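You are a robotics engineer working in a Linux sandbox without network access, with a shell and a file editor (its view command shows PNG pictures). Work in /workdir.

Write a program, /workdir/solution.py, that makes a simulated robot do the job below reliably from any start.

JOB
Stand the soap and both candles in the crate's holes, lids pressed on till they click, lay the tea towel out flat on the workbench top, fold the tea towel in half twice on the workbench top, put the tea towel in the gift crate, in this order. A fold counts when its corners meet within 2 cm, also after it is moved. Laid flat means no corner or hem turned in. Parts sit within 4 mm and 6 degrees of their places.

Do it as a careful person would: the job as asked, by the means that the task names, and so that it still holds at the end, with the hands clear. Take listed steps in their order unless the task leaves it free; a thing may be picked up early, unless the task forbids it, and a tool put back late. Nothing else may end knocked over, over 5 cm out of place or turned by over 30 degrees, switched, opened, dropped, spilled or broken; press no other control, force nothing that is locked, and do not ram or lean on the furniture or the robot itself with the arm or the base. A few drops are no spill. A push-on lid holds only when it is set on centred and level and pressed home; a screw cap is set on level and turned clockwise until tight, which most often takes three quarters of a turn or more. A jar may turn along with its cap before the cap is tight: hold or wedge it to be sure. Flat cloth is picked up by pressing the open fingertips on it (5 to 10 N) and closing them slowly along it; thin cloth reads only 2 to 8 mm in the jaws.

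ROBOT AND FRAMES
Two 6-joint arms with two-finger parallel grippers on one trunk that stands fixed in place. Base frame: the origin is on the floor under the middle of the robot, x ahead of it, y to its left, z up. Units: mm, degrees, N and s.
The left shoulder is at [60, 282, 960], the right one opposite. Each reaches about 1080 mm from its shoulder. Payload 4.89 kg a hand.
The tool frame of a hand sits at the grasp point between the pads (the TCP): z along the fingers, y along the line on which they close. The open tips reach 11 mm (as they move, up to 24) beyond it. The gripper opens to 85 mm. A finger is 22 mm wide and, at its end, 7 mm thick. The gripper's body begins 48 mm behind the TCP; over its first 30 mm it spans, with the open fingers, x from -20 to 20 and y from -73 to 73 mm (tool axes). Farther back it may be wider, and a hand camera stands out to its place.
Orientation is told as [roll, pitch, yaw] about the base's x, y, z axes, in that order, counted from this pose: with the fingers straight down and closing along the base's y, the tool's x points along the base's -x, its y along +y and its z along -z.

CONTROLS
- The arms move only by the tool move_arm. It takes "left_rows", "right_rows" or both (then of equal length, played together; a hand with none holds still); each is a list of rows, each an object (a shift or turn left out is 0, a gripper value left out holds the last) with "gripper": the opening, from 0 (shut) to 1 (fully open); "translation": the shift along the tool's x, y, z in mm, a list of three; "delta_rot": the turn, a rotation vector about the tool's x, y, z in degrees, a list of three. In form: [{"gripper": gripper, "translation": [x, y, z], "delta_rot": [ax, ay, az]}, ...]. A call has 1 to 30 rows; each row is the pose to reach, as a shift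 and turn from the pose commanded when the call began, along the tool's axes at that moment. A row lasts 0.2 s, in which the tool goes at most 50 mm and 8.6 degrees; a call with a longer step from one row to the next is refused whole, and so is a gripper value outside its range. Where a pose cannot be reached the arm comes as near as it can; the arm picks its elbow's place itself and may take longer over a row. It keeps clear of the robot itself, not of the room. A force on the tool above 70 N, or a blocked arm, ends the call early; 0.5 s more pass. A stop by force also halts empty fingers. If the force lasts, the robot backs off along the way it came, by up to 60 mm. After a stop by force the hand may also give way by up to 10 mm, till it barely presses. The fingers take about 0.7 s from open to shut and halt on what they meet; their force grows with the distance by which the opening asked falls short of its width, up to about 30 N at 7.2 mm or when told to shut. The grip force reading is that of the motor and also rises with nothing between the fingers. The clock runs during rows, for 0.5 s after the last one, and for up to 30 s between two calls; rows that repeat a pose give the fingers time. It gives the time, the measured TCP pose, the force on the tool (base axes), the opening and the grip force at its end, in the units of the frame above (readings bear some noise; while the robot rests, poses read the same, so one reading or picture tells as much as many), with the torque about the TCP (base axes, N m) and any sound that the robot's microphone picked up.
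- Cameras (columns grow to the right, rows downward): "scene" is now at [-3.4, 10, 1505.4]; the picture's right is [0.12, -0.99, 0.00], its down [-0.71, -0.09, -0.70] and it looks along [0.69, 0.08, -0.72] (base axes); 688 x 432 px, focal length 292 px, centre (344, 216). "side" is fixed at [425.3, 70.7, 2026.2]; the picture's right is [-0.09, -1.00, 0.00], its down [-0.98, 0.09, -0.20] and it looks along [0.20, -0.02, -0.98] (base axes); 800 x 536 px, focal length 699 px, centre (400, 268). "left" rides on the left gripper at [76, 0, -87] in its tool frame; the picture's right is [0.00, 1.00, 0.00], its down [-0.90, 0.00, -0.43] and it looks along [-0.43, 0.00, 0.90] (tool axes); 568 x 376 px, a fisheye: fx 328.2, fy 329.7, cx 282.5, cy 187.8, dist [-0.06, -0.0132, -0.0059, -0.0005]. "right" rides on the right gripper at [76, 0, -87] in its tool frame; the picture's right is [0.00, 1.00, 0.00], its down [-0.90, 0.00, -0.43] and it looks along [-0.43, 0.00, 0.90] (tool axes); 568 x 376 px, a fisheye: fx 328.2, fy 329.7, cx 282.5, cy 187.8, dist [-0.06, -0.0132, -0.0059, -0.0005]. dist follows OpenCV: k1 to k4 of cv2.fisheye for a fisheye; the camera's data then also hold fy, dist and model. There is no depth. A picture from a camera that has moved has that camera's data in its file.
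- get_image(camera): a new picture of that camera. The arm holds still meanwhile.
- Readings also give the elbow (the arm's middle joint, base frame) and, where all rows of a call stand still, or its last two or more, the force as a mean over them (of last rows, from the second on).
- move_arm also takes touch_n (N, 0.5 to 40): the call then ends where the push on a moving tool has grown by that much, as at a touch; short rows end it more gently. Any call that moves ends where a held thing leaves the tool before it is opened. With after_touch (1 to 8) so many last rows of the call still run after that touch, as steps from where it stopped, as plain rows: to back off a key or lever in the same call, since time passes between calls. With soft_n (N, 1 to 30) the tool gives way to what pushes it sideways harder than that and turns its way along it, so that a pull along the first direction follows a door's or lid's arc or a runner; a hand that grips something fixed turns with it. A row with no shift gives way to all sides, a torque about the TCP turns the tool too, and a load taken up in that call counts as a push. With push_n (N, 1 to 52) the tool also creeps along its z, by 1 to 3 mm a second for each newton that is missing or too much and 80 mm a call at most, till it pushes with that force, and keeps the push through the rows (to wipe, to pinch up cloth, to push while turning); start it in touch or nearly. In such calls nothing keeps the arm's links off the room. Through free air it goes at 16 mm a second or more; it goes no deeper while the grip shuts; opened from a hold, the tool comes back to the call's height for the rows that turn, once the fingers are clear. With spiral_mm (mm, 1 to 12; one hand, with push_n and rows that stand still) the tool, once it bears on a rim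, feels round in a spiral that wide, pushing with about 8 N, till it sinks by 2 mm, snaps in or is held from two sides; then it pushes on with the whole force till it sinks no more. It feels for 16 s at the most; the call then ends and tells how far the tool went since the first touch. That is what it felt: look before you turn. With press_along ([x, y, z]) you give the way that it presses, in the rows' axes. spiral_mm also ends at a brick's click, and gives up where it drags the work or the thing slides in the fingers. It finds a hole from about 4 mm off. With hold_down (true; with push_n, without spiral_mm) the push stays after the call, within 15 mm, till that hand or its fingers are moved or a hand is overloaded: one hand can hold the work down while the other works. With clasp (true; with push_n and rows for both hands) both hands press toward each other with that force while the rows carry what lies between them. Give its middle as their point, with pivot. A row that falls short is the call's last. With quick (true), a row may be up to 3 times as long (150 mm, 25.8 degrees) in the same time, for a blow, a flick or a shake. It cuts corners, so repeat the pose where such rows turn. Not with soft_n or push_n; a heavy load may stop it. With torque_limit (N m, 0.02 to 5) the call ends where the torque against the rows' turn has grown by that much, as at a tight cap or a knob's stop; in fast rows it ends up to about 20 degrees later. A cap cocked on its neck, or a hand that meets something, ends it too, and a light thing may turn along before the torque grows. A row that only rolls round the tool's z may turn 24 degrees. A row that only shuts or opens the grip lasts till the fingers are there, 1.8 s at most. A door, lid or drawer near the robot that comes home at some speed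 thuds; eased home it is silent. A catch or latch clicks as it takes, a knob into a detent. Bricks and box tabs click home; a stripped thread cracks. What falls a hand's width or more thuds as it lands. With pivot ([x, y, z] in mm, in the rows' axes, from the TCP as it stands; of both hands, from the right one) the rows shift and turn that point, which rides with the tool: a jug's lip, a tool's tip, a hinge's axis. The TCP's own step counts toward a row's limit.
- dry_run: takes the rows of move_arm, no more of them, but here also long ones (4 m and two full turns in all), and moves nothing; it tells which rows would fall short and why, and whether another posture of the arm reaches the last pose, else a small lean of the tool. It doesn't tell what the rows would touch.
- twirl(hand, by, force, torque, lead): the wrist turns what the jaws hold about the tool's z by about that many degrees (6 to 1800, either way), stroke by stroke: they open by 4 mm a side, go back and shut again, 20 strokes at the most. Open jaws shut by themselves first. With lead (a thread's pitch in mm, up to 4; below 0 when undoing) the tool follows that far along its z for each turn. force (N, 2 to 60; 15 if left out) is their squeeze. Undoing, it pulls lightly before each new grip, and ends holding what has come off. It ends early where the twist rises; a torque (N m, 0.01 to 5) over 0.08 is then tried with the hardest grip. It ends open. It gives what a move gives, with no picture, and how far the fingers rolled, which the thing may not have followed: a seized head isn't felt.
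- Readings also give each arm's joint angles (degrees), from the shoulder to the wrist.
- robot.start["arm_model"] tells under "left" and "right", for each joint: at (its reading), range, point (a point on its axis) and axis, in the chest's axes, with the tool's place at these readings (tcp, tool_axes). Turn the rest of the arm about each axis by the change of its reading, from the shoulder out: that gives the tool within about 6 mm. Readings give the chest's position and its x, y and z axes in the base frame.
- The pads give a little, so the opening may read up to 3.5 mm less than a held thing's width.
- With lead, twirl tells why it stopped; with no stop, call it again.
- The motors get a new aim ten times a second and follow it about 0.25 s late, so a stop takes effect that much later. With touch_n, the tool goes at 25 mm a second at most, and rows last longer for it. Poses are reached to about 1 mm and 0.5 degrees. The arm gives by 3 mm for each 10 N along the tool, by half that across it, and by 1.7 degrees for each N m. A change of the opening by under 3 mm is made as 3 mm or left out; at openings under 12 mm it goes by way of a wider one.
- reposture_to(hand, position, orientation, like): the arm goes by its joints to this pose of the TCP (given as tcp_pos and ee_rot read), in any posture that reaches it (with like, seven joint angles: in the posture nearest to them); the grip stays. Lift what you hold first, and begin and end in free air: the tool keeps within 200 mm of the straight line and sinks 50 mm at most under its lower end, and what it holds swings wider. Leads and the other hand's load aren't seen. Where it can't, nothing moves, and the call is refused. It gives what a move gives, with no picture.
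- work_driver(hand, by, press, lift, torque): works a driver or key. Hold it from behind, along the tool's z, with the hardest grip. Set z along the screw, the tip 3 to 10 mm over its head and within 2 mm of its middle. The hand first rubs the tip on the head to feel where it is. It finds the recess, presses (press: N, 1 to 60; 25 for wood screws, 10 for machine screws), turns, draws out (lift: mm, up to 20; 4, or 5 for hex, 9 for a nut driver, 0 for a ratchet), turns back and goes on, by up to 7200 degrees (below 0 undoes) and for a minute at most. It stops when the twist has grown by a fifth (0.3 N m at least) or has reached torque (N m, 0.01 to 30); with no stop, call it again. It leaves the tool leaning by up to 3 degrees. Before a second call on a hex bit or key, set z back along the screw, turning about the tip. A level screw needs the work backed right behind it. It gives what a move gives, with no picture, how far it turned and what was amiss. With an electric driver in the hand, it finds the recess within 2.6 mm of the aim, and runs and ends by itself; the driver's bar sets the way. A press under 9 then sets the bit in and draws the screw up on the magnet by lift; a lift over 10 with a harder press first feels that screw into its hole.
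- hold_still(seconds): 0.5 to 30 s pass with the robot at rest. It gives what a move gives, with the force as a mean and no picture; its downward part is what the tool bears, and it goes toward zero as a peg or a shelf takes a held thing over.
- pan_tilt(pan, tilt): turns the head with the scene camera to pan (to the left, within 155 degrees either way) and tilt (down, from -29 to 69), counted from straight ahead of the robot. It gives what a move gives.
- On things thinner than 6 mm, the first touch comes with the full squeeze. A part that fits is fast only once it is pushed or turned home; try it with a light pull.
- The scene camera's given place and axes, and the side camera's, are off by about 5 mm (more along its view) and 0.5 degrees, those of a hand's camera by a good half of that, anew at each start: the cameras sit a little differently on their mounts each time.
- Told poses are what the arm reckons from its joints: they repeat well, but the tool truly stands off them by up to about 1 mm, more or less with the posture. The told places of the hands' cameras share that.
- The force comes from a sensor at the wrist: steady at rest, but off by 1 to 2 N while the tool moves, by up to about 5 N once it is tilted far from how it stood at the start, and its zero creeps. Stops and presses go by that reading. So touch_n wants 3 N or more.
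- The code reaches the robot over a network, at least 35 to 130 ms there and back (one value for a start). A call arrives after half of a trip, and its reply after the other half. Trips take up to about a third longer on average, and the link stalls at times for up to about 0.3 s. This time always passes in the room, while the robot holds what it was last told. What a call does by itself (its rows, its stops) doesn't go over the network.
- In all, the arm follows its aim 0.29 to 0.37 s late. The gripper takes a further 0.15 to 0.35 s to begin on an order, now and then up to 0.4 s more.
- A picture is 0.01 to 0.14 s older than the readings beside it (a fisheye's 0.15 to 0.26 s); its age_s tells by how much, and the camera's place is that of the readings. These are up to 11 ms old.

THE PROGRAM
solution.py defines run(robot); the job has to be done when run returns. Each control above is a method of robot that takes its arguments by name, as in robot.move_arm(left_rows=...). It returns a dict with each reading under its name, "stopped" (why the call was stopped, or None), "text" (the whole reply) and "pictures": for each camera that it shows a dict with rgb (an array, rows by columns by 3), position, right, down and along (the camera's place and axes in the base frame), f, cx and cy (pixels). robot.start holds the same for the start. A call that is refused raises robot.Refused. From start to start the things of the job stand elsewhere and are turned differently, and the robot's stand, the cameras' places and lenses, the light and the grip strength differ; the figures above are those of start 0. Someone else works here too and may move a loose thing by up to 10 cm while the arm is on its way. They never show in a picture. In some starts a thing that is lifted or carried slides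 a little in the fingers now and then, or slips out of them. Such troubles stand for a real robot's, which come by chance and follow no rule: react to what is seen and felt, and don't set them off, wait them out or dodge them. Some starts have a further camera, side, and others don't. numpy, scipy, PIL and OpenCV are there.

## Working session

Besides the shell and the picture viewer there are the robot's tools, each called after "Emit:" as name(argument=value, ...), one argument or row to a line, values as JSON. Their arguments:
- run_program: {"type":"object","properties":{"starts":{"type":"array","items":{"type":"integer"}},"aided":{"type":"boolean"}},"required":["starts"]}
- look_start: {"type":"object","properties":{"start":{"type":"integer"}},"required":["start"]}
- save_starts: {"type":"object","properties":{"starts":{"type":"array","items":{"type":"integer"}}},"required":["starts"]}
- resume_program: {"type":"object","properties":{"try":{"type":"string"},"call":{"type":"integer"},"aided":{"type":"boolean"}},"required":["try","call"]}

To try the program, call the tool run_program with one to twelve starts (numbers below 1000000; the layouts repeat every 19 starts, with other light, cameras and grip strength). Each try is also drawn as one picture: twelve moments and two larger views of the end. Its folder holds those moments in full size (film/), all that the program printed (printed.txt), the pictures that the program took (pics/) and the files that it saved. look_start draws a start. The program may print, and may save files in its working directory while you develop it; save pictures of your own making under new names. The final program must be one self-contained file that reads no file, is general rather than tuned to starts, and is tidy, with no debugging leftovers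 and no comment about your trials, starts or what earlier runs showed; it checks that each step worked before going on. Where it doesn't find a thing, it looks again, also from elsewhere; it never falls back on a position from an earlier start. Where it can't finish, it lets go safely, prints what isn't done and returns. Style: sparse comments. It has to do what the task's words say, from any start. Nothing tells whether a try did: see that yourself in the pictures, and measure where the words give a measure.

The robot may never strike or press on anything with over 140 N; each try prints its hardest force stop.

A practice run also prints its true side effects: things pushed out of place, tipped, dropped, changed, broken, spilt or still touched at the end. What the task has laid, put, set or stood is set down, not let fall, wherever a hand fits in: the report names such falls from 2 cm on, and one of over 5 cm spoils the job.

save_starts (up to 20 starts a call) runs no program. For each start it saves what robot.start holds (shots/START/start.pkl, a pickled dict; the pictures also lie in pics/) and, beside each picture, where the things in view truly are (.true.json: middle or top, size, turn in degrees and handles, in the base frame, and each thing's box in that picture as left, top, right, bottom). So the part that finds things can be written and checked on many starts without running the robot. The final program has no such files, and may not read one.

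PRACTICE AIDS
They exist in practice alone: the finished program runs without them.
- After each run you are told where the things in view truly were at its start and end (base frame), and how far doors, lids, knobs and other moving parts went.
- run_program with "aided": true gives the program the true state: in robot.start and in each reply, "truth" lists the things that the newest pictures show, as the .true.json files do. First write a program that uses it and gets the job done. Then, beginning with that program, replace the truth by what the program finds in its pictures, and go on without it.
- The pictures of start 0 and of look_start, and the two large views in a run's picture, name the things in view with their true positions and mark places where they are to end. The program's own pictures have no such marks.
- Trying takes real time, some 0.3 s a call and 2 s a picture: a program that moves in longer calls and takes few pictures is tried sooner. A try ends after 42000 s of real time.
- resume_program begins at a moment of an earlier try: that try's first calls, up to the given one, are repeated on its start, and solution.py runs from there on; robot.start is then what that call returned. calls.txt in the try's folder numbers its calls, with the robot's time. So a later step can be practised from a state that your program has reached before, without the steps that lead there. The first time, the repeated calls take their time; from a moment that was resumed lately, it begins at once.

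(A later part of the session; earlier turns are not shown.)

```bash
cd /workdir; cat src/c_camera.py src/d_sight.py
```

```text
# ---------------------------------------------------------------- pictures

class Shot:
    """A picture with its camera, and what of the robot stands in its way."""

    def __init__(self, data, poses=None, gaps=None, hand=None, mount=None):
        self.rgb = np.ascontiguousarray(data["rgb"][..., :3])
        self.origin = np.array(data["position"], float)
        self.axes = np.column_stack([unit(data[k]) for k in ("right", "down", "along")])
        self.focal = np.array([data["f"], data.get("fy", data["f"])], float)
        self.centre = np.array([data["cx"], data["cy"]], float)
        self.lens = np.array(data["dist"], float) if data.get("model") == "fisheye" else None
        self.poses, self.gaps, self.hand = poses or {}, gaps or {}, hand
        self.told = self.origin, self.axes
        self._clear = self._layers = None
        if mount is not None:
            self.remount(mount)

    def remount(self, mount):
        """Corrects the camera's place by a shift (mm) and a turn (degrees) in its own axes."""
        origin, axes = self.told
        self.origin = origin + axes @ mount[:3]
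        self.axes = axes @ Rotation.from_rotvec(mount[3:], degrees=True).as_matrix()

    def bent(self, angle):
        a2 = angle ** 2
        return 1 + a2 * (self.lens[0] + a2 * (self.lens[1] + a2 * (self.lens[2] + a2 * self.lens[3])))

    def pixels(self, points):
        d = (np.asarray(points, float) - self.origin) @ self.axes
        if self.lens is None:
            scale = 1 / np.maximum(d[..., 2], 1e-3)
        else:
            off = np.hypot(d[..., 0], d[..., 1]) + 1e-9
            angle = np.arctan2(off, d[..., 2])
            held = np.minimum(angle, 1.25)
            scale = (held * self.bent(held) + angle - held) / off
        return self.centre + self.focal * d[..., :2] * scale[..., None]

    def rays(self, pixels):
        q = (np.asarray(pixels, float) - self.centre) / self.focal
        if self.lens is None:
            d = np.concatenate([q, np.ones_like(q[..., :1])], -1)
        else:
            off = np.linalg.norm(q, axis=-1, keepdims=True) + 1e-9
            angle = off
            for _ in range(8):
                angle = np.minimum(off / self.bent(angle), 1.3)
            d = np.concatenate([q / off * np.sin(angle), np.cos(angle)], -1)
        return d / np.linalg.norm(d, axis=-1, keepdims=True) @ self.axes.T

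    def on_level(self, pixels, z):
        d = self.rays(pixels)
        return self.origin + d * ((z - self.origin[2]) / np.minimum(d[..., 2:], -1e-6))

    def layers(self):
        """Brightness, and how far each pixel leans from the wood's colour to that of each kind of part."""
        if self._layers is None:
            r, g, b = np.moveaxis(np.log(cv2.GaussianBlur(self.rgb.astype(np.float32), (0, 0), 0.7) + 8), -1, 0)
            wood = self.clear() & (g > np.median(g)) & (g - b > np.percentile(g - b, 50))
            red, yellow = (v - np.median(v[wood]) for v in (r - g, g - b))
            off_wood = red - yellow * np.where(yellow > 0, 0.85, 0.55)
            lit = g > np.median(g[wood]) - 2.0
            self._layers = {"light": (r + g) / 2,
                            "candle": np.clip(-off_wood / 0.17, 0, 1) * (lit & (yellow < 0.3)),
                            "soap": np.clip(-yellow / 0.5, 0, 1) * lit,
                            "lid": np.clip(off_wood / 0.12, 0, 1) * (lit & ~grown(yellow < -0.33, 3))}
        return self._layers

    def hide(self, points):
        outline = cv2.convexHull(np.clip(self.pixels(points), -4000, 4000).astype(np.int32))
        self._clear = self.clear() & (cv2.fillConvexPoly(np.zeros(self.rgb.shape[:2], np.uint8), outline, 1) == 0)

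    def clear(self):
        """Mask of the pixels that the robot does not hide."""
        if self._clear is not None:
            return self._clear
        h, w = self.rgb.shape[:2]
        hidden = np.zeros((h, w), np.uint8)
        for hand, (p, r) in self.poses.items():
            if hand == self.hand:
                continue
            balls = np.column_stack(arm_posture(hand, p, r)[:2])
            reach = self.gaps[hand] / 2 + 5
            tips = [[*(p + s * reach * r[:, 1] + t * r[:, 2]), 14] for s in (-1, 1) for t in (-35, -20, -5, 10)]
            for *c, radius in np.vstack([balls, tips]):
                away = c - self.origin
                if away @ self.axes[:, 2] < 0.2 * np.linalg.norm(away):
                    continue
                u = unit(np.cross(away, [0.6, 0.0, 0.8]))
                t = np.linspace(0, 2 * np.pi, 16)[:, None]
                ring = c + 1.12 * radius * (np.cos(t) * u + np.sin(t) * np.cross(unit(away), u))
                cv2.fillConvexPoly(hidden, np.clip(self.pixels(ring), -4000, 4000).astype(np.int32), 1)
        if self.hand:
            p, r = self.poses[self.hand]
            gap = self.gaps[self.hand]
            grid = np.dstack(np.meshgrid(np.arange(w), np.arange(h)))
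            d, o = self.rays(grid) @ r, (self.origin - p) @ r
            for x in (13.0, 0.0, -13.0):
                t = (x - o[0]) / np.minimum(d[..., 0], -1e-6)
                y, back = abs(o[1] + t * d[..., 1]), tip_reach(gap) + 4 - (o[2] + t * d[..., 2])
                outer = gap / 2 + 12 + np.clip(back - 28, 0, 22) * 0.9
                hidden[(back > 0) & (y < outer) & ((y > gap / 2 - 3.5) | (back > 62))] = 1
            hidden[d @ r.T @ self.axes[:, 2] < 0.52] = 1
        self._clear = hidden == 0
        return self._clear


class TopView:
    """A picture redrawn from straight above on the level z; rows run along x, columns along y."""

    def __init__(self, shot, low, high, z, step=1.0):
        self.shot, self.low, self.z, self.step = shot, np.array(low, float), z, step
        self.x, self.y = np.meshgrid(np.arange(low[0], high[0], step), np.arange(low[1], high[1], step),
                                     indexing="ij")
        uv = shot.pixels(np.dstack([self.x, self.y, np.full_like(self.x, z)])).astype(np.float32)
        self.rgb = cv2.remap(shot.rgb, uv, None, cv2.INTER_CUBIC).astype(np.float32)
        self.seen = cv2.remap(shot.clear().astype(np.uint8) * 255, uv, None, cv2.INTER_LINEAR) > 250

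    def place(self, cells):
        return self.low + self.step * np.asarray(cells, float)

    def sample(self, layer, xy):
        cells = (np.asarray(xy, float) - self.low) / self.step
        return ndimage.map_coordinates(np.asarray(layer, np.float32), np.moveaxis(cells, -1, 0), order=1)

    def logs(self, blur):
        return np.log(cv2.GaussianBlur(self.rgb, (0, 0), blur / self.step).clip(0) + 6)


def disc(radius):
    return cv2.getStructuringElement(cv2.MORPH_ELLIPSE, (2 * radius + 1, 2 * radius + 1))


def opened(mask, radius):
    return cv2.morphologyEx(mask.astype(np.uint8), cv2.MORPH_OPEN, disc(radius)) > 0


def closed(mask, radius):
    return cv2.morphologyEx(mask.astype(np.uint8), cv2.MORPH_CLOSE, disc(radius)) > 0


def grown(mask, radius):
    return cv2.dilate(mask.astype(np.uint8), disc(radius)) > 0


def local_mean(values, where, sigma):
    """Mean of the values at the nearest places that count."""
    size = values.shape[::-1]
    small = [cv2.resize(a.astype(np.float32), None, fx=0.25, fy=0.25, interpolation=cv2.INTER_AREA)
             for a in (values * where, where)]
    total, weight = (cv2.GaussianBlur(a, (0, 0), sigma / 4) + 0.01 * cv2.GaussianBlur(a, (0, 0), sigma)
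                     + 1e-5 * a.mean() for a in small)
    return cv2.resize(total / np.maximum(weight, 1e-12), size)


def fit_line(points):
    middle = points.mean(0)
    return middle, np.linalg.svd(points - middle, full_matrices=False)[2][0]


def crossing(p, d, q, e):
    return p + d * (normal(e) @ (q - p)) / (normal(e) @ d)


# ---------------------------------------------------------------- seeing the bench, the crate and the parts

def find_bench(shot, near=None):
    """The bench from its front edge and its ends; near is an earlier guess to be made exact."""
    step = 3.0 if near is None else 1.5
    low, high = ((300, -1000), (1150, 1200)) if near is None else (
        (near.front - 42, near.right - 45), (near.front + 330, near.left + 48))
    view = TopView(shot, low, high, BENCH_TOP, step)
    r, g, b = np.moveaxis(view.logs(1.3 * step), -1, 0)
    wood = g + 1.5 * (g - b) - 2.0 * abs(r - g - np.median((r - g)[view.seen]))
    seen = ~grown(~view.seen, 3)
    rise_x, rise_y = (np.clip(d / 0.06, -0.3, 1) * seen for d in np.gradient(wood))
    fall_y = np.clip(-np.gradient(wood, axis=1) / 0.06, -0.3, 1) * seen
    wide, deep = round((Bench.WIDTH + 20) / step), round(300 / step)
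    sums = np.cumsum(rise_x, axis=1)
    front = (sums[:, wide:] - sums[:, :-wide])[:-deep]
    sums = np.cumsum(rise_y[:, :-wide] + fall_y[:, wide:], axis=0)
    ends = sums[deep:] - sums[:-deep]
    score = cv2.GaussianBlur((front + 2 * ends).astype(np.float32), (0, 0), 1.0)
    best = np.unravel_index(np.argmax(score), score.shape)
    if front[best] * step < 180 or ends[best] * step < 70:
        return None
    return Bench(*(view.place(best) + (20 if near is None else 7, 10)), BENCH_TOP)


class Solid:
    """An upright box or cylinder."""

    def __init__(self, xy, yaw, half, radius, top):
        self.xy, self.yaw, self.half, self.radius, self.top = np.array(xy, float), yaw, np.array(half), radius, top

    def place(self, local):
        return self.xy + np.asarray(local, float) @ np.array([heading(self.yaw), heading(self.yaw + 90)])

    def local(self, xy):
        return (np.asarray(xy, float)[..., :2] - self.xy) @ np.array([heading(self.yaw), heading(self.yaw + 90)]).T

    def beside(self, xy):
        past = abs(self.local(xy)) - self.half
        return np.linalg.norm(np.maximum(past, 0), axis=-1) + np.minimum(past.max(-1), 0) - self.radius

    def gap(self, points):
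        return np.hypot(np.maximum(self.beside(points), 0), np.maximum(points[..., 2] - self.top, 0))

    def rim(self, spacing=3.0):
        """Points of the outline and their outward normals."""
        if self.radius:
            t = np.linspace(0, 2 * np.pi, round(2 * np.pi * self.radius / spacing), endpoint=False)
            normals = np.column_stack([np.cos(t), np.sin(t)])
            return self.xy + self.radius * normals, normals
        points, normals = [], []
        for n in np.array([(1, 0), (0, 1), (-1, 0), (0, -1)]):
            reach = abs(normal(n)) @ self.half - 2.5
            for t in np.linspace(-reach, reach, round(2 * reach / spacing) + 1):
                points.append(n * self.half + t * normal(n))
                normals.append(n)
        return self.place(points), self.place(normals) - self.xy

    def shift(self, change):
        self.xy, self.yaw = self.xy + change[:2], self.yaw + change[2]


def moved(points, normals, offsets):
    return points + offsets[..., None] * np.pad(normals, [(0, 0)] * (normals.ndim - 1) + [(0, 1)])


def trace_edges(shot, layer, points, normals, reach, least):
    """For each point, how far out along its normal the layer falls most steeply, and whether it does."""
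    steps = np.arange(-reach - 2, reach + 2.01, 0.25)
    uv = shot.pixels(moved(points[:, None], normals[:, None], steps))
    cells = [uv[..., 1], uv[..., 0]]
    fall = -ndimage.gaussian_filter1d(ndimage.map_coordinates(layer, cells, order=1), 2.4, axis=1, order=1) * 4
    clear = ndimage.map_coordinates(shot.clear().astype(np.uint8), cells, order=0).all(1)
    rows = np.arange(len(points))
    k = np.argmax(fall[:, 8:-8], axis=1) + 8
    before, peak, after = (fall[rows, k + j] for j in (-1, 0, 1))
    offsets = steps[k] + 0.125 * (after - before) / np.maximum(2 * peak - before - after, 1e-6)
    return offsets, clear & (peak > least) & (peak >= before) & (peak >= after)


def snap_to_edges(solid, shot, layer, reaches, least):
    """Moves a solid onto its edges in the picture; tells which of them agree."""
    for reach in reaches:
        points, normals = solid.edges(shot.origin)
        offsets, found = trace_edges(shot, layer, points, normals, reach, least)
        arm = points[:, :2] - solid.xy
        rows = np.column_stack([normals, np.radians(arm[:, 0] * normals[:, 1] - arm[:, 1] * normals[:, 0]),
                                np.ones(len(points))])
        weights = found.astype(float)
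        for scale in (reach, reach / 2, reach / 4, reach / 6):
            change = np.linalg.solve(rows.T @ (rows * weights[:, None]) + np.diag([0.05, 0.05, 0.02, 5.0]),
                                     rows.T @ (weights * offsets * found))
            miss = offsets - rows @ change
            weights = found / (1 + (miss / scale) ** 2) ** 2
        solid.shift(change)
    return found & (abs(miss) < 1.0)


class Crate(Solid):
    """Its x runs along the row of holes, its y from the towel's compartment to the holes."""

    FLOOR, INSERT, RIM = BENCH_TOP + 6, BENCH_TOP + 26, BENCH_TOP + 32

    def __init__(self, xy, yaw):
        super().__init__(xy, yaw, (153.0, 152.0), 0.0, self.RIM)

    def box(self, local, half, top, radius=0.0):
        return Solid(self.place(local), self.yaw, half, radius, top)

    def slot(self):
        return self.box((0, 110), (35.7, 13.0), self.INSERT)

    def holes(self):
        return [self.box((x, 110), (0, 0), self.INSERT, 25.6) for x in (-97, 97)]

    def compartment(self):
        return self.box((0, -35.5), (147, 110.5), self.FLOOR)

    def walls(self):
        return ([self.box((x, 0), (3, 152), self.RIM) for x in (-150, 150)]
                + [self.box((0, y), (153, 3), self.RIM) for y in (-149, 149)]
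                + [self.box((0, 110.5), (147, 35.5), self.INSERT)])

    def edges(self, _=None):
        """Points at which the lit top faces end, and the way in which it gets darker."""
        points, normals = [], []
        for solid in (self.slot(), *self.holes(), self.box((0, 0), (147, 146), self.RIM)):
            p, n = solid.rim(3.0 if solid.top == self.INSERT else 6.0)
            points.append(np.column_stack([p, np.full(len(p), solid.top)]))
            normals.append(-n)
        p = self.place([(x, 75) for x in range(-135, 136, 6)])
        points.append(np.column_stack([p, np.full(len(p), self.INSERT)]))
        normals.append(np.tile(heading(self.yaw - 90), (len(p), 1)))
        return np.vstack(points), np.vstack(normals)

    def snap(self, shot, reaches=(6, 3, 2)):
        return snap_to_edges(self, shot, shot.layers()["light"], reaches, 0.045).sum()


def find_crate(shot, bench, yaws=range(0, 360, 2)):
    step = 3.0
    view = TopView(shot, (bench.front - 100, bench.right), (bench.back + 40, bench.left), Crate.INSERT + 3, step)
    slopes = np.dstack(np.gradient(view.logs(2.0).mean(2)))
    slopes *= (~grown(~view.seen, 1) / np.maximum(np.linalg.norm(slopes, axis=2), 0.1))[..., None]
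    size = view.x.shape
    spectra = np.fft.rfft2(slopes, axes=(0, 1))
    inside = (view.x > bench.front + 60) & (view.x < bench.back - 120) & (abs(view.y - view.y.mean()) < 440)
    points, normals = Crate((0, 0), 0).edges()
    best = (0.0, None)
    for yaw in yaws:
        turn = np.array([heading(yaw), heading(yaw + 90)])
        cells = np.round(points[:, :2] @ turn / step).astype(int)
        pattern = np.zeros((*size, 2))
        np.add.at(pattern, (cells[:, 0], cells[:, 1]), -normals @ turn)
        score = np.fft.irfft2((spectra * np.fft.rfft2(pattern, axes=(0, 1)).conj()).sum(2), size) * inside
        cell = np.unravel_index(np.argmax(score), size)
        if score[cell] > best[0]:
            best = (score[cell], Crate(view.place(cell), yaw))
    return best[1] if best[0] > 0.25 * len(points) else None


class Part(Solid):
    SHAPES = {"soap": ((35.0, 12.5), 0.0, 48.0, 42.0), "candle": ((0, 0), 25.0, 48.0, 42.0),
              "lid": ((0, 0), 25.5, 20.0, 8.0)}
    LEVELS = {"soap": 0.8, "candle": 0.5, "lid": 0.5}
    SEATS = {"soap": Crate.FLOOR, "candle": Crate.FLOOR, "lid": Crate.FLOOR + 41}

    def __init__(self, kind, xy, yaw, foot):
        half, radius, self.height, self.side = self.SHAPES[kind]
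        super().__init__(xy, yaw, half, radius, foot + self.height)
        self.kind = kind

    def edges(self, eye):
        """The silhouette: the top's far side and the foot's near side."""
        points, normals = self.rim()
        far = ((points - eye[:2]) * normals).sum(1) > 0
        return np.column_stack([points, np.where(far, self.top, self.top - self.side)]), normals

    def ring(self, margin, z):
        points, normals = self.rim()
        return np.column_stack([points + margin * normals, np.full(len(points), z)])

    def hull(self, lowest=0.0):
        return np.vstack([self.ring(3, self.top), self.ring(3, max(lowest, self.top - self.height))])

    def snap(self, shot, reaches=(12, 7, 3, 2)):
        return snap_to_edges(self, shot, shot.layers()[self.kind], reaches, 0.08).mean()

    def showing(self, shot):
        """The share of its top's border that has its colour, or None if that is hidden."""
        cells = shot.pixels(self.ring(-2.0 if self.kind == "candle" else -4.0, self.top)).T[::-1]
        clear = ndimage.map_coordinates(shot.clear().astype(np.uint8), cells, order=0) > 0
        coloured = ndimage.map_coordinates(shot.layers()[self.kind], cells, order=1) > 0.8 * self.LEVELS[self.kind]
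        return coloured[clear].mean() if clear.mean() > 0.6 else None


def find_parts(shot, bench, crate):
    """The soap, the candles and the lids that stand upright in the picture."""
    layers, parts = shot.layers(), []
    for kind, level in Part.LEVELS.items():
        labels, _ = ndimage.label(opened(ndimage.binary_fill_holes(closed(shot.clear() & (layers[kind] > level), 2)), 3))
        for index, cut in enumerate(ndimage.find_objects(labels), 1):
            pixels = (np.argwhere(labels[cut] == index) + [cut[0].start, cut[1].start])[::3, ::-1]
            part = stand_part(kind, pixels, shot, bench, crate) if len(pixels) > 80 else None
            if part is not None and all(dist(part.xy, p.xy) > 15 for p in parts if p.kind == kind):
                parts.append(part)
    return parts


def stand_part(kind, pixels, shot, bench, crate):
    """Tries the levels on which a blob of a part's colour may stand."""
    best, on_candle = (0.45, None), Part.SEATS["lid"] + 7
    for foot in [Crate.FLOOR, BENCH_TOP, Crate.INSERT] + [on_candle] * (kind == "lid"):
        part = Part(kind, (0, 0), 0, foot)
        spots = shot.on_level(pixels, part.top - part.side / 2)[:, :2]
        part.xy = spots.mean(0)
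        under = (on_candle if kind == "lid" and min(hole.beside(part.xy) for hole in crate.holes()) < 0
                 else Crate.FLOOR if crate.compartment().beside(part.xy) < 0
                 else Crate.INSERT if crate.beside(part.xy) < 0 else BENCH_TOP)
        if foot != under or not (bench.front < part.xy[0] < bench.back and bench.right < part.xy[1] < bench.left):
            continue
        for turn in (0, -15, 15) if kind == "soap" else (0,):
            guess = copy.copy(part)
            guess.yaw = bearing(fit_line(spots)[1]) + turn
            share = guess.snap(shot)
            if share > best[0]:
                best = (share, guess)
    return best[1]


def calibrate(shots, crate):
    """Finds the mounts of the hands' cameras that make all views of the crate agree, and the crate with them."""
    hands = sorted({shot.hand for shot in shots})
    spread = np.tile([3.0, 3.0, 3.0, 0.35, 0.35, 0.35], len(hands))
    local, ways = Crate((0, 0), 0).edges()

    def apply(x):
        for shot in shots:
            shot.remount(x[3:].reshape(-1, 6)[hands.index(shot.hand)])
        return Crate(x[:2], x[2])

    def misses(x, traced):
        model = apply(x)
        return np.concatenate([((model.local(shot.on_level(pixels, local[found, 2:])) - local[found, :2])
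                                * ways[found]).sum(1) for shot, (found, pixels) in zip(shots, traced)])

    x = np.concatenate([crate.xy, [crate.yaw], 0 * spread])
    for reach in (9, 7, 5, 3, 2, 1.5):
        points, normals = apply(x).edges()
        traced = []
        for shot in shots:
            offsets, found = trace_edges(shot, shot.layers()["light"], points, normals, reach, 0.045)
            traced.append((found, shot.pixels(moved(points, normals, offsets))[found]))
        weights = 1.0
        for scale in (reach / 2, reach / 3, reach / 4):
            x = optimize.least_squares(
                lambda x: np.concatenate([weights * misses(x, traced) / scale / 3, x[3:] / spread]), x, max_nfev=4).x
            weights = 1 / (1 + (misses(x, traced) / scale) ** 2)
    if (abs(misses(x, traced)) < 0.7).sum() < 130 * len(shots) or abs(x[3:] / spread).max() > 4.5:
        return None
    return dict(zip(hands, x[3:].reshape(-1, 6))), apply(x)
```

```bash
cd /workdir; cat src/e_parts.py; cat dev/lib.py dev/lg.sh dev/f2.py dev/par.sh
```

```text
# ---------------------------------------------------------------- the soap, the candles and their lids

def finger_spheres(p, r, gap):
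    return np.array([[*(p + r @ [x, side * (gap / 2 + radius), tip_reach(gap) - back]), radius]
                     for side in (-1, 1) for x in (-7, 0, 7) for back, radius in ((4, 4), (14, 6), (30, 9))])


class Grasp:
    """A way to hold a part, from where it stands to its seat."""

    def __init__(self, part, start, end, width):
        self.start, self.end, self.width = start, end, width
        self.inset = 5.0 if part.kind == "lid" else 9.0
        self.opening = min(FULL_GAP, width + 20)

    def pose(self, xy, top, r):
        return at(xy, top - self.inset) - (tip_reach(self.width) - self.inset) * r[:, 2], r


class Packer:
    """Finds the crate, and stands the parts in it."""

    HAND = "left"

    def __init__(self, arms):
        self.arms = arms
        self.crate, self.parts, self.turning_spot = None, [], None
        self.filled = {"soap": [False], "candle": [False, False], "lid": [False, False]}
        self.clicked = [False, False]

    def park(self, hand):
        bench = self.arms.bench
        y = min(bench.right + 900, 600) if hand == "left" else min(bench.right + 190, -260)
        self.arms.travel({hand: ([bench.front - 70, y, bench.top + 320], tool())})

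    def find_room(self):
        arms = self.arms
        for pan, tilt in ((None, None), (8, 48), (-10, 55), (25, 55), (8, 38)):
            if pan is not None:
                arms.call("pan_tilt", pan=pan, tilt=tilt)
            shot = arms.shot("scene")
            arms.bench = find_bench(shot)
            self.crate = arms.bench and find_crate(shot, arms.bench)
            if self.crate:
                break
        else:
            raise Trouble("the workbench and the crate were not found")
        self.calibrate()
        bench = arms.bench
        for ahead, aside in ((90, 130), (60, 190), (130, 100)):
            shot = arms.look("right", [bench.front + ahead, bench.right + aside, bench.top], 330)
            exact = shot and find_bench(shot, bench)
            if exact:
                arms.bench = exact
                break
        self.turning_spot = np.array([bench.front + 180, self.crate.xy[1]])
        self.park("right")

    def calibrate(self):
        arms = self.arms
        for turn in (0, 25, -25):
            self.park("left")
            shots = [arms.look("right", at(self.crate.xy, Crate.INSERT), 340, 60 + turn / 2)]
            self.park("right")
            for yaw in (-100, 100, 0):
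                shots.append(arms.look("left", at(self.crate.xy, Crate.INSERT), 320, yaw + turn, 15))
            shots = [shot for shot in shots if shot]
            self.crate = find_crate(shots[-1], arms.bench) or self.crate
            found = calibrate(shots, self.crate)
            if found:
                arms.mounts, self.crate = found
                return
        raise Trouble("the cameras could not be made to agree on the crate")

    def see_crate(self, shot):
        crate = copy.copy(self.crate)
        if crate.snap(shot) < 150:
            crate = find_crate(shot, self.arms.bench, self.crate.yaw + np.arange(-40, 41, 2))
            if crate is None or crate.snap(shot) < 110:
                return False
        self.crate = crate
        return True

    def seated(self, kind, k):
        """The part as it stands in its place."""
        seat = self.crate.slot() if kind == "soap" else self.crate.holes()[k]
        return Part(kind, seat.xy, seat.yaw, Part.SEATS[kind])

    def packed(self):
        return [self.seated(kind, k) for kind, seats in self.filled.items() for k, full in enumerate(seats) if full]

    def check_seats(self, shot):
        """Notes which seats are filled; gives those that the picture tells of."""
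        told = set()
        for kind, k in (("soap", 0), ("lid", 0), ("lid", 1), ("candle", 0), ("candle", 1)):
            covered = kind == "candle" and self.filled[kind][k] and (self.seated("lid", k).showing(shot) or 0) > 0.3
            share = 1.0 if covered or kind == "candle" and self.filled["lid"][k] else self.seated(kind, k).showing(shot)
            if share is not None:
                self.filled[kind][k] = share > (0.4 if self.filled[kind][k] else 0.93)
                told.add((kind, k))
        self.clicked = [clicked and on for clicked, on in zip(self.clicked, self.filled["lid"])]
        return told

    def survey(self):
        """Looks at the crate, from several sides if need be, till every part is accounted for."""
        arms, self.parts, told = self.arms, [], set()
        for yaw, away in ((0, 320), (-80, 330), (80, 330), (0, 420), (-130, 400), (130, 400)):
            shot = arms.look(self.HAND, at(self.crate.xy, Crate.INSERT), away, yaw)
            if shot is None or not self.see_crate(shot):
                continue
            told |= self.check_seats(shot)
            for part in self.packed():
                shot.hide(part.hull(Crate.INSERT))
            self.parts += [new for new in find_parts(shot, arms.bench, self.crate)
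                           if all(old.kind != new.kind or dist(old.xy, new.xy) > 15 for old in self.parts)]
            arms.bench.loose = self.crate.walls() + self.packed() + self.parts
            missing = [seats.count(False) - sum(part.kind == kind for part in self.parts)
                       for kind, seats in self.filled.items()]
            LOG("survey", missing, len(told))
            if not any(missing) and (self.parts or len(told) == 5):
                return
            if min(missing) < 0:
                self.parts = []

    def next_move(self):
        for kind, seats in self.filled.items():
            moves = [(part, k) for part in self.parts if part.kind == kind for k, full in enumerate(seats)
                     if not full and (kind != "lid" or self.filled["candle"][k])]
            if moves:
                return min(moves, key=lambda move: dist(move[0].xy, self.seated(kind, move[1]).xy))
        return None

    def undone(self):
        return ([f"a {kind} is not in its place" for kind, seats in self.filled.items() if not all(seats)]
                or ["a lid has not clicked"] * (not all(self.clicked)))

    def pack(self):
        pressed = [0, 0]
        for _ in range(22):
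            self.survey()
            move = self.next_move()
            slack = [k for k in (0, 1) if self.filled["lid"][k] and not self.clicked[k] and pressed[k] < 3]
            if move is None and not slack:
                break
            try:
                if move:
                    self.transfer(*move)
                    continue
                k = slack[0]
                pressed[k] += 1
                if pressed[k] > 1:
                    self.transfer(self.seated("lid", k), k)
                else:
                    self.press_lid(k)
            except Trouble:
                self.let_go()

    def let_go(self):
        arms, hand = self.arms, self.HAND
        if 15 < arms.gap(hand) < 75 and arms.state[hand + "_grip_force"] > 12:
            arms.lower(hand, arms.pos(hand)[2] - BENCH_TOP - 24, 5)
            arms.fingers({hand: [arms.gap(hand) + 14] * 2})
        arms.rise(hand, max(10.0, BENCH_TOP + 125 - arms.pos(hand)[2]))

    def room_for(self, p, r, gap, without):
        """Clearance of the arm, and of the fingers, with the hand low over the crate."""
        arm = min(self.arms.clearance({self.HAND: (p + lift * UP, r)}) for lift in (0, 25, 55))
        balls = finger_spheres(p, r, gap)
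        return arm, min((solid.gap(balls[:, :3]) - balls[:, 3]).min()
                        for solid in self.arms.bench.loose if solid not in without)

    def choose_grasp(self, part, seat):
        if part.kind == "soap":
            turns = [wrap(seat.yaw - part.yaw, 180) + half for half in (0, 180)]
            options = [(part.yaw + quarter, turn, 70.0 if quarter % 180 else 25.0)
                       for quarter in (0, 90, 180, 270) for turn in turns]
        else:
            options = [(yaw, turn, 2 * part.radius) for yaw in range(-165, 181, 15)
                       for turn in (0, -30, 30, -60, 60, -90, 90)]
        without = [solid for solid in self.arms.bench.loose if min(dist(solid.xy, p.xy) for p in (part, seat)) < 5
                   and isinstance(solid, Part)]
        best = (np.inf, None)
        for pitch in (0, 10, 20, 30):
            for yaw, turn, width in options:
                cost = pitch + 0.05 * abs(wrap(yaw)) + 0.1 * abs(turn) + 12 * (width == 70)
                if cost >= best[0]:
                    continue
                grasp = Grasp(part, tool(yaw, pitch), tool(yaw + turn, pitch), width)
                arm, fingers = np.min([
                    self.room_for(*grasp.pose(part.xy, part.top, grasp.start), grasp.opening, without),
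                    self.room_for(*grasp.pose(seat.xy, seat.top, grasp.end), width + 12, without)], axis=0)
                cost += 3 * max(0, 12 - arm) + 4 * max(0, 6 - fingers)
                if arm > 3 and fingers > 1.5 and cost < best[0]:
                    best = (cost, grasp)
        if best[1] is None:
            raise Trouble(f"there is no room to take the {part.kind}")
        return best[1]

    def pick(self, part, grasp):
        arms, hand = self.arms, self.HAND
        p, r = grasp.pose(part.xy, part.top, grasp.start)
        arms.travel({hand: (p + 55 * UP, r, grasp.opening)}, settle=3)
        seen = copy.copy(part)
        if seen.snap(arms.shot(hand), (5, 3, 2)) < 0.3 or dist(seen.xy, part.xy) > 5:
            raise Trouble(f"the {part.kind} is not where it was")
        part.xy = (part.xy + seen.xy) / 2
        p, r = grasp.pose(part.xy, part.top, grasp.start)
        if arms.move({hand: (p + 30 * UP, r)}, {hand: (p, r)}, step=5, touch_n=6):
            raise Trouble(f"something is in the way of the {part.kind}")
        arms.fingers({hand: [max(0.0, grasp.width - 12)] * 3})
        if abs(arms.gap(hand) - grasp.width) > 4:
            arms.fingers({hand: [grasp.opening] * 2})
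            raise Trouble(f"the {part.kind} was missed")

    def carry(self, part, grasp, goal, r, stop):
        """Takes the held part low over everything on its way, to stop that far above where it is to stand."""
        arms, hand = self.arms, self.HAND
        p0, r0 = arms.pose(hand)
        p1 = grasp.pose(goal.xy, goal.top, r)[0]
        way = np.linspace(p0[:2], p1[:2], 30)
        reach = part.radius + np.linalg.norm(part.half) + 12
        clear = max([Crate.INSERT] + [solid.top for solid in arms.bench.loose if solid is not part
                                      and solid.beside(way).min() < reach]) + 12
        z = max(p1[2] + max(stop, clear - (goal.top - goal.height)), p0[2])
        arms.move({hand: (at(p0, z), r0)}, {hand: (at(p1, z), r)}, {hand: (p1 + stop * UP, r)},
                  step=18, swing=6, settle=3)
        if abs(arms.gap(hand) - grasp.width) > 4:
            raise Trouble(f"the {part.kind} slipped out")

    def transfer(self, part, k):
        arms, hand, lid = self.arms, self.HAND, part.kind == "lid"
        depth = 7.0 if lid else Crate.INSERT - Crate.FLOOR
        grasp = self.choose_grasp(part, self.seated(part.kind, k))
        self.pick(part, grasp)
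        home, yaw, clicks = self.crate.local(part.xy), self.crate.yaw, arms.clicks
        for _ in range(2):
            r = turned(UP, self.crate.yaw - yaw) @ grasp.end
            self.carry(part, grasp, self.seated(part.kind, k), r, depth + 10)
            aim = self.aim(part, grasp, k, depth + 10)
            if aim is not None:
                break
            arms.rise(hand, 90)
            arms.call("hold_still", seconds=0.5)
            self.see_crate(arms.shot(hand))
        if aim is None or not self.insert(*grasp.pose(aim, self.seated(part.kind, k).top, r), depth):
            back = copy.copy(part)
            back.xy = self.crate.place(home) if self.crate.beside(self.crate.place(home)) < 0 else part.xy
            self.carry(part, grasp, back, turned(UP, self.crate.yaw - yaw) @ grasp.start, 16)
            raise Trouble(f"the {part.kind} did not go in")
        arms.fingers({hand: [grasp.width + 12] * 2})
        arms.rise(hand, 40)
        self.filled[part.kind][k] = True
        arms.bench.loose = self.crate.walls() + self.packed() + [p for p in self.parts if p is not part]
        if lid:
            self.clicked[k] = arms.clicks > clicks
            self.press_lid(k)

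    def aim(self, part, grasp, k, above):
        """The seat's middle after a look from right above it, or None if the crate is not where it was."""
        shot, seat = self.arms.shot(self.HAND), self.seated(part.kind, k)
        held = Part(part.kind, seat.xy, seat.yaw, Part.SEATS[part.kind] + above)
        for solid in (held, *self.packed(), *[p for p in self.parts if p is not part]):
            shot.hide(solid.hull())
        crate = copy.copy(self.crate)
        agreeing = crate.snap(shot, (3, 2))
        seen = crate.place(self.crate.local(seat.xy))
        LOG("aim", part.kind, agreeing, seen - seat.xy, crate.yaw - self.crate.yaw)
        if agreeing < 22:
            return None
        return (seat.xy + seen) / 2 if agreeing > 45 else seat.xy

    def insert(self, p, r, depth):
        arms, hand = self.arms, self.HAND

        def short():
            return arms.pos(hand)[2] - p[2]

        arms.move({hand: (p + (depth + 5) * UP, r)}, {hand: (p - 4 * UP, r)}, step=2.5, touch_n=5)
        LOG("touch", short())
        if short() > 1.5:
            arms.press(hand, 9)
            LOG("press", short())
        if 3 < short() < depth - 6:
            arms.press(hand, 14, 8, soft_n=3)
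            LOG("soft", short())
        if 3 < short() < depth + 5:
            arms.press(hand, 11, 3, spiral_mm=3.5)
            LOG("spiral", short())
        return short() <= 3

    def press_lid(self, k):
        arms, hand = self.arms, self.HAND
        now = bearing(arms.rot(hand)[:2, 1]) - 90
        for pitch, yaw in ((pitch, yaw) for pitch in (0, 10, 20, 30) for yaw in (now, 0, -30, 30, -60, 60)):
            r = tool(yaw, pitch)
            p = tips_on(at(self.crate.holes()[k].xy, self.seated("lid", k).top), r, 0.0)
            if min(arms.clearance({hand: (p + lift * UP, r)}) for lift in (-3, 25)) > 6:
                break
        else:
            raise Trouble("there is no room to press a lid")
        arms.travel({hand: (p + 22 * UP, r, 0.0)}, settle=3)
        clicks = arms.clicks
        if not arms.lower(hand, 27, 5):
            raise Trouble("no lid was felt on the candle")
        for force in (26, 40, 52):
            arms.press(hand, force, 9)
            LOG("lid", force, arms.pos(hand)[2] - p[2], arms.state.get("heard"))
            if self.clicked[k] or arms.clicks > clicks:
                self.clicked[k] = True
                break
        arms.rise(hand, 40)

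    def look_at_crate(self):
        for yaw, away in ((0, 330), (-60, 400), (60, 400)):
            shot = self.arms.look(self.HAND, at(self.crate.xy, Crate.INSERT), away, yaw)
            if shot is not None and self.see_crate(shot):
                self.arms.bench.loose = self.crate.walls() + self.packed()
                return shot
        raise Trouble("the crate was not seen")

    def left_limit(self):
        """How far to the left of the crate the bench is bare."""
        bench, start = self.arms.bench, self.crate.rim()[0][:, 1].max() + 10
        shot = self.arms.look(self.HAND, [bench.front + 180, min(start + 60, bench.left - 230), bench.top], 360, 0, gap=0)
        if shot is None or start > bench.left - 60:
            return start
        view = TopView(shot, (bench.front + 15, start), (bench.front + 350, bench.left - 20), bench.top + 10, 2.0)
        r, g, b = np.moveaxis(view.logs(3.0), -1, 0)
        red, yellow = (v - np.median(v[:, :15][view.seen[:, :15]]) for v in (r - g, g - b))
        taken = opened(view.seen & (abs(red - 0.75 * yellow) > 0.13), 3)
        return view.y[taken].min() if taken.any() else bench.left - 60

    def make_room(self, width):
        """Slides the crate aside till that much of the bench is free to the right of it, and sets it square."""
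        bench, crate = self.arms.bench, self.crate
        yaw = -90.0 if abs(wrap(crate.yaw + 90)) < 105 else 90.0
        if abs(wrap(crate.yaw - yaw)) < 10 and crate.rim()[0][:, 1].min() > bench.right + width - 15:
            return
        limit = self.left_limit() - 18
        y = min(limit - 153, max(crate.xy[1], bench.right + width + 153))
        self.turning_spot = np.array([bench.front + 180, min(y, limit - 218)])
        LOG("room", limit - bench.right, y - crate.xy[1], wrap(yaw - crate.yaw))
        self.slide_crate(Crate((min(crate.xy[0], bench.front + 200), y), yaw), 14)

    def slide_crate(self, goal, within):
        arms, hand = self.arms, self.HAND
        for _ in range(4):
            self.look_at_crate()
            crate, turn = self.crate, wrap(goal.yaw - self.crate.yaw)
            LOG("slide", goal.xy - crate.xy, turn)
            if dist(crate.xy, goal.xy) + 2.5 * abs(turn) < within:
                return
            pivot = self.turning_spot if abs(turn) > 20 else min(crate.xy, goal.xy, key=lambda xy: xy[1])
            turns = np.linspace(0, turn, 2 + int(abs(turn) / 12))
            stages = [crate, *(Crate(pivot, crate.yaw + by) for by in turns), Crate(goal.xy, crate.yaw + turn)]
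            arms.bench.loose = []
            holds = []
            for spot, along in (((150, -20), 90), ((-150, -20), 90), ((0, -149), 0), ((90, -149), 0), ((-90, -149), 0),
                                ((150, -100), 90), ((-150, -100), 90)):
                for flip in (0, 180):
                    path = [{hand: (at(c.place(spot), BENCH_TOP + 38), tool(c.yaw + along + flip))} for c in stages]
                    room = min(map(arms.clearance, path[:1] + arms.plan(path[1:], start=path[0])))
                    lever = abs(normal(unit(goal.xy - crate.xy)) @ (crate.place(spot) - crate.xy))
                    if room > 10 and abs(arms.swing_and_spin(hand, *path[0][hand], *path[-1][hand])[1]) < 130:
                        holds.append((lever + 0.2 * abs(wrap(crate.yaw + along + flip)), len(holds), path))
            if not holds:
                raise Trouble("the crate cannot be taken hold of")
            path = min(holds)[2]
            p, r = path[0][hand]
            arms.travel({hand: (p + 60 * UP, r, 30.0)})
            if not arms.move({hand: (p + 24 * UP, r)}, path[0], step=5, touch_n=6):
                arms.fingers({hand: [0.0] * 3})
                if 2.5 < arms.gap(hand) < 10:
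                    arms.move(*path[1:], step=8, swing=2.5, settle=2)
                    yaw = crate.yaw + wrap(bearing(arms.rot(hand)[:, 1]) - bearing(r[:, 1]))
                    self.crate = Crate(Crate(arms.pos(hand)[:2], yaw).place(-crate.local(p)), yaw)
                    LOG("slid", arms.force(hand), arms.gap(hand))
                arms.fingers({hand: [26.0] * 2})
            arms.rise(hand, 70)
        self.look_at_crate()


import glob,json,pickle,sys,os
sys.path.insert(0,'/workdir/dev')
exec(''.join(open(f).read() for f in sorted(glob.glob('/workdir/src/[a-z]_*.py'))))
from room import things
def rot_of(r): return Rotation.from_euler('xyz',r,degrees=True).as_matrix()@FINGERS_DOWN
def start_shot(s,cam):
    st=pickle.load(open(f'/workdir/shots/{s}/start.pkl','rb'))
    poses={h:(np.array(st[h+'_tcp_pos']),rot_of(st[h+'_ee_rot'])) for h in HANDS}
    return Shot(st['pictures'][cam],poses,{h:st[h+'_finger_gap'] for h in HANDS},cam if cam in HANDS else None)
def true_bench(s):
    b=[t for t in things(s%19) if t['name']=='workbench top'][0]['top']
    return Bench(b[0]-229.5,b[1]-590,740.0)
def file_shot(path,gap=85):
    c=json.load(open(path.replace('.png','.json'))); c['rgb']=cv2.imread(path)[:,:,::-1].copy()
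    cam=path.split('_')[-1][:-4]
    if cam not in HANDS: return Shot(c)
    A=np.column_stack([c[k] for k in('right','down','along')]); M=np.array([[0,1,0],[-.9025,0,-.4307],[-.4307,0,.9025]]).T
    R=A@M.T; p=np.array(c['position'])-R@[76,0,-87]
    return Shot(c,{cam:(p,R)},{cam:gap},cam)
def draw_cloth(cl,marks=(),ymax=760):
    v=cl.view; im=v.rgb.clip(0,255).astype(np.uint8).copy(); im[~cl.seen]//=2
    f=lambda p:tuple(int(round(t)) for t in ((np.array(p[:2])-v.low)/v.step)[::-1])
    if cl.found:
        for p,r in zip(cl.outline[::2],cl.real[::2]): cv2.circle(im,f(p),0,(0,160,0) if r else (255,0,255))
        for c in cl.corners:
            cv2.circle(im,f(c.tip),5,(0,0,255) if c.true else (255,255,0),1)
            if c.true:
                cv2.line(im,f(c.tip),f(c.tip+c.hem*c.hem_run),(255,0,0)); cv2.line(im,f(c.tip),f(c.tip+c.edge*c.edge_run),(0,0,255))
    for m in marks: cv2.drawMarker(im,f(m),(0,255,255),0,8)
    return np.ascontiguousarray(im[:,:ymax][::-1,::-1])
def sheet(ims,cols,path='/workdir/viz/m.png',labels=None,scale=1):
    h=max(i.shape[0] for i in ims);w=max(i.shape[1] for i in ims)
    W=np.zeros((h*((len(ims)+cols-1)//cols),w*min(cols,len(ims)),3),np.uint8)
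    for k,i in enumerate(ims):
        W[k//cols*h:k//cols*h+i.shape[0],k%cols*w:k%cols*w+i.shape[1]]=i
        if labels: cv2.putText(W,str(labels[k]),(k%cols*w+4,k//cols*h+18),0,0.55/min(scale,1),(0,255,255),1 if scale>0.7 else 2)
    if scale!=1: W=cv2.resize(W,None,fx=scale,fy=scale,interpolation=cv2.INTER_AREA if scale<1 else cv2.INTER_CUBIC)
    cv2.imwrite(path,W[:,:,::-1])
def saved(run,k):
    d=pickle.load(open(f'/workdir/runs/{run}/shot{k:03d}.pkl','rb')); sh=Shot.__new__(Shot); sh.__dict__.update(d['sh']); sh._clear=sh._layers=None
    return sh,(Bench(*d['bench'],740.0) if d['bench'] else None)
def true_crate(s):
    c=[t for t in things(s%19) if t['name']=='gift crate' and 'centre' in t][0]; return Crate(c['centre'][:2],c['yaw'])
for d in "$@"; do echo == $d; grep -v "STATE\| slid" runs/$d/log.txt | sed 's/\.0\b//g; s/, /,/g' | cut -c1-${W:-150} | tail -n ${N:-60}; done
from fake import *
import traceback,time
class FF:
    def __init__(s,B,x0,y0,dx,dy):
        o=np.array([B.front+x0,B.right+y0]); s.corners=o+np.array([[0,0],[dx,0],[dx,dy],[0,dy]]); s.cloth=s
    middle=Frame.middle
    def shows(s,*a): return True
    def edges_in(s,e): return np.ones(9,bool)
def step(name,f,out,a):
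    a.least=1e9; t=time.time()
    try: f(); out.append('%s %.0f(%.0fs)'%(name,a.least,time.time()-t))
    except Exception as e: out.append('%s FAIL %s @%s'%(name,str(e)[:30],' '.join('%s:%d'%(q.name,q.lineno) for q in traceback.extract_tb(e.__traceback__)[2:-1])))
which=sys.argv[2].split(',') if len(sys.argv)>2 else os.environ.get('STEPS','edge,lay,wipe,f1,f2,crate').split(',')
for s in range(int(sys.argv[1]),19,2):
    B=true_bench(s); a=FA(B); P=Packer(a); P.crate=true_crate(s); P.filled={k:[True]*len(v) for k,v in P.filled.items()}
    P.left_limit=lambda:B.right+986
    home=P.crate; pend=[]; out=[]; g['LOG']=lambda *v:None
    def lac():
        if pend: P.crate=pend.pop()
        assert a.look('left',at(P.crate.xy,766),330,0); B.loose=P.crate.walls()+P.packed(); return type('S',(),{'hand':'left'})
    real=P.slide_crate
    def slide(goal,w): pend[:]=[goal,P.crate]; real(goal,w); pend.clear()
    P.slide_crate=slide; P.look_at_crate=lac; B.loose=P.crate.walls()+P.packed()
    of=a.fingers
    def fing(gaps,**o):
        of(gaps,**o)
        if pend and gaps.get('left')==[0.0]*3: a.state['left_finger_gap']=6
    a.fingers=fing
    step('room',lambda:(P.park('right'),P.make_room(640)),out,a)
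    S=Spreader(a,P); F=Folder(a,P); logs=[]
    g['LOG']=lambda *v:logs.append(v)
    le=S.left_end()-B.right; y0=le-300-239
    cs=[Corner(np.array([B.front+16,B.right+y0]),heading(45),heading(0),heading(90)),Corner(np.array([B.front+16,B.right+y0+478]),heading(-45),heading(0),heading(-90))]
    FC.view=type('V',(),dict(x=np.full(9000,B.front+215),y=np.full(9000,B.right+le-300))); FC.mask=FC.seen=np.ones(9000,bool); FC.corner_near=lambda s,xy,w:min(s.corners,key=lambda c:dist(c.tip,xy))
    S.cloth_in=lambda sh:FC(cs)
    if 'edge' in which:
        step('survey',lambda:S.survey(),out,a)
        step('edge',lambda:S.take_long_edge(*cs),out,a)
        a.taut=[464,464]
        step('lay',lambda:S.lay(S.stretch()) or 1/0,out,a); S.held.clear()
    if 'wipe' in which:
        step('wipe',lambda:(S.survey(),S.wipe({h:(np.array([B.front+225,B.right+y]),np.array([B.front+320,B.right+y])) for h,y in(('right',y0+23),('left',y0+455))})),out,a)
    fr=FF(B,16,y0,326,478); F.cloth_in=lambda sh:fr; g['Frame']=lambda c:c
    if 'f1' in which: step('f1',lambda:(F.survey(),F.fold_once(fr)),out,a); F.held.clear()
    fr=FF(B,16,le-130-239,326,239)
    if 'f2' in which: step('f2',lambda:(F.survey(),F.fold_again(fr)),out,a); F.held.clear()
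    fr=FF(B,85,210,168,239)
    if 'crate' in which: step('crate',lambda:(F.survey(('right',150,330,400)),F.put_in_crate(fr),P.park('right'),P.park('left')),out,a)
    step('home',lambda:(P.slide_crate(home,10),P.park('left')),out,a)
    info=[v for v in logs if v[0] in("line","bring")]
    print('%2d'%s,round(B.front),round(B.right),' '.join(out),str(info).replace(' ','').replace("'",''),flush=True)
export OMP_NUM_THREADS=1 OPENBLAS_NUM_THREADS=1; (timeout 500 python3 $1 0 > /tmp/a0.txt 2>&1 &  timeout 500 python3 $1 1 > /tmp/a1.txt 2>&1; wait); cat /tmp/a0.txt /tmp/a1.txt | sort | cut -c1-260
```

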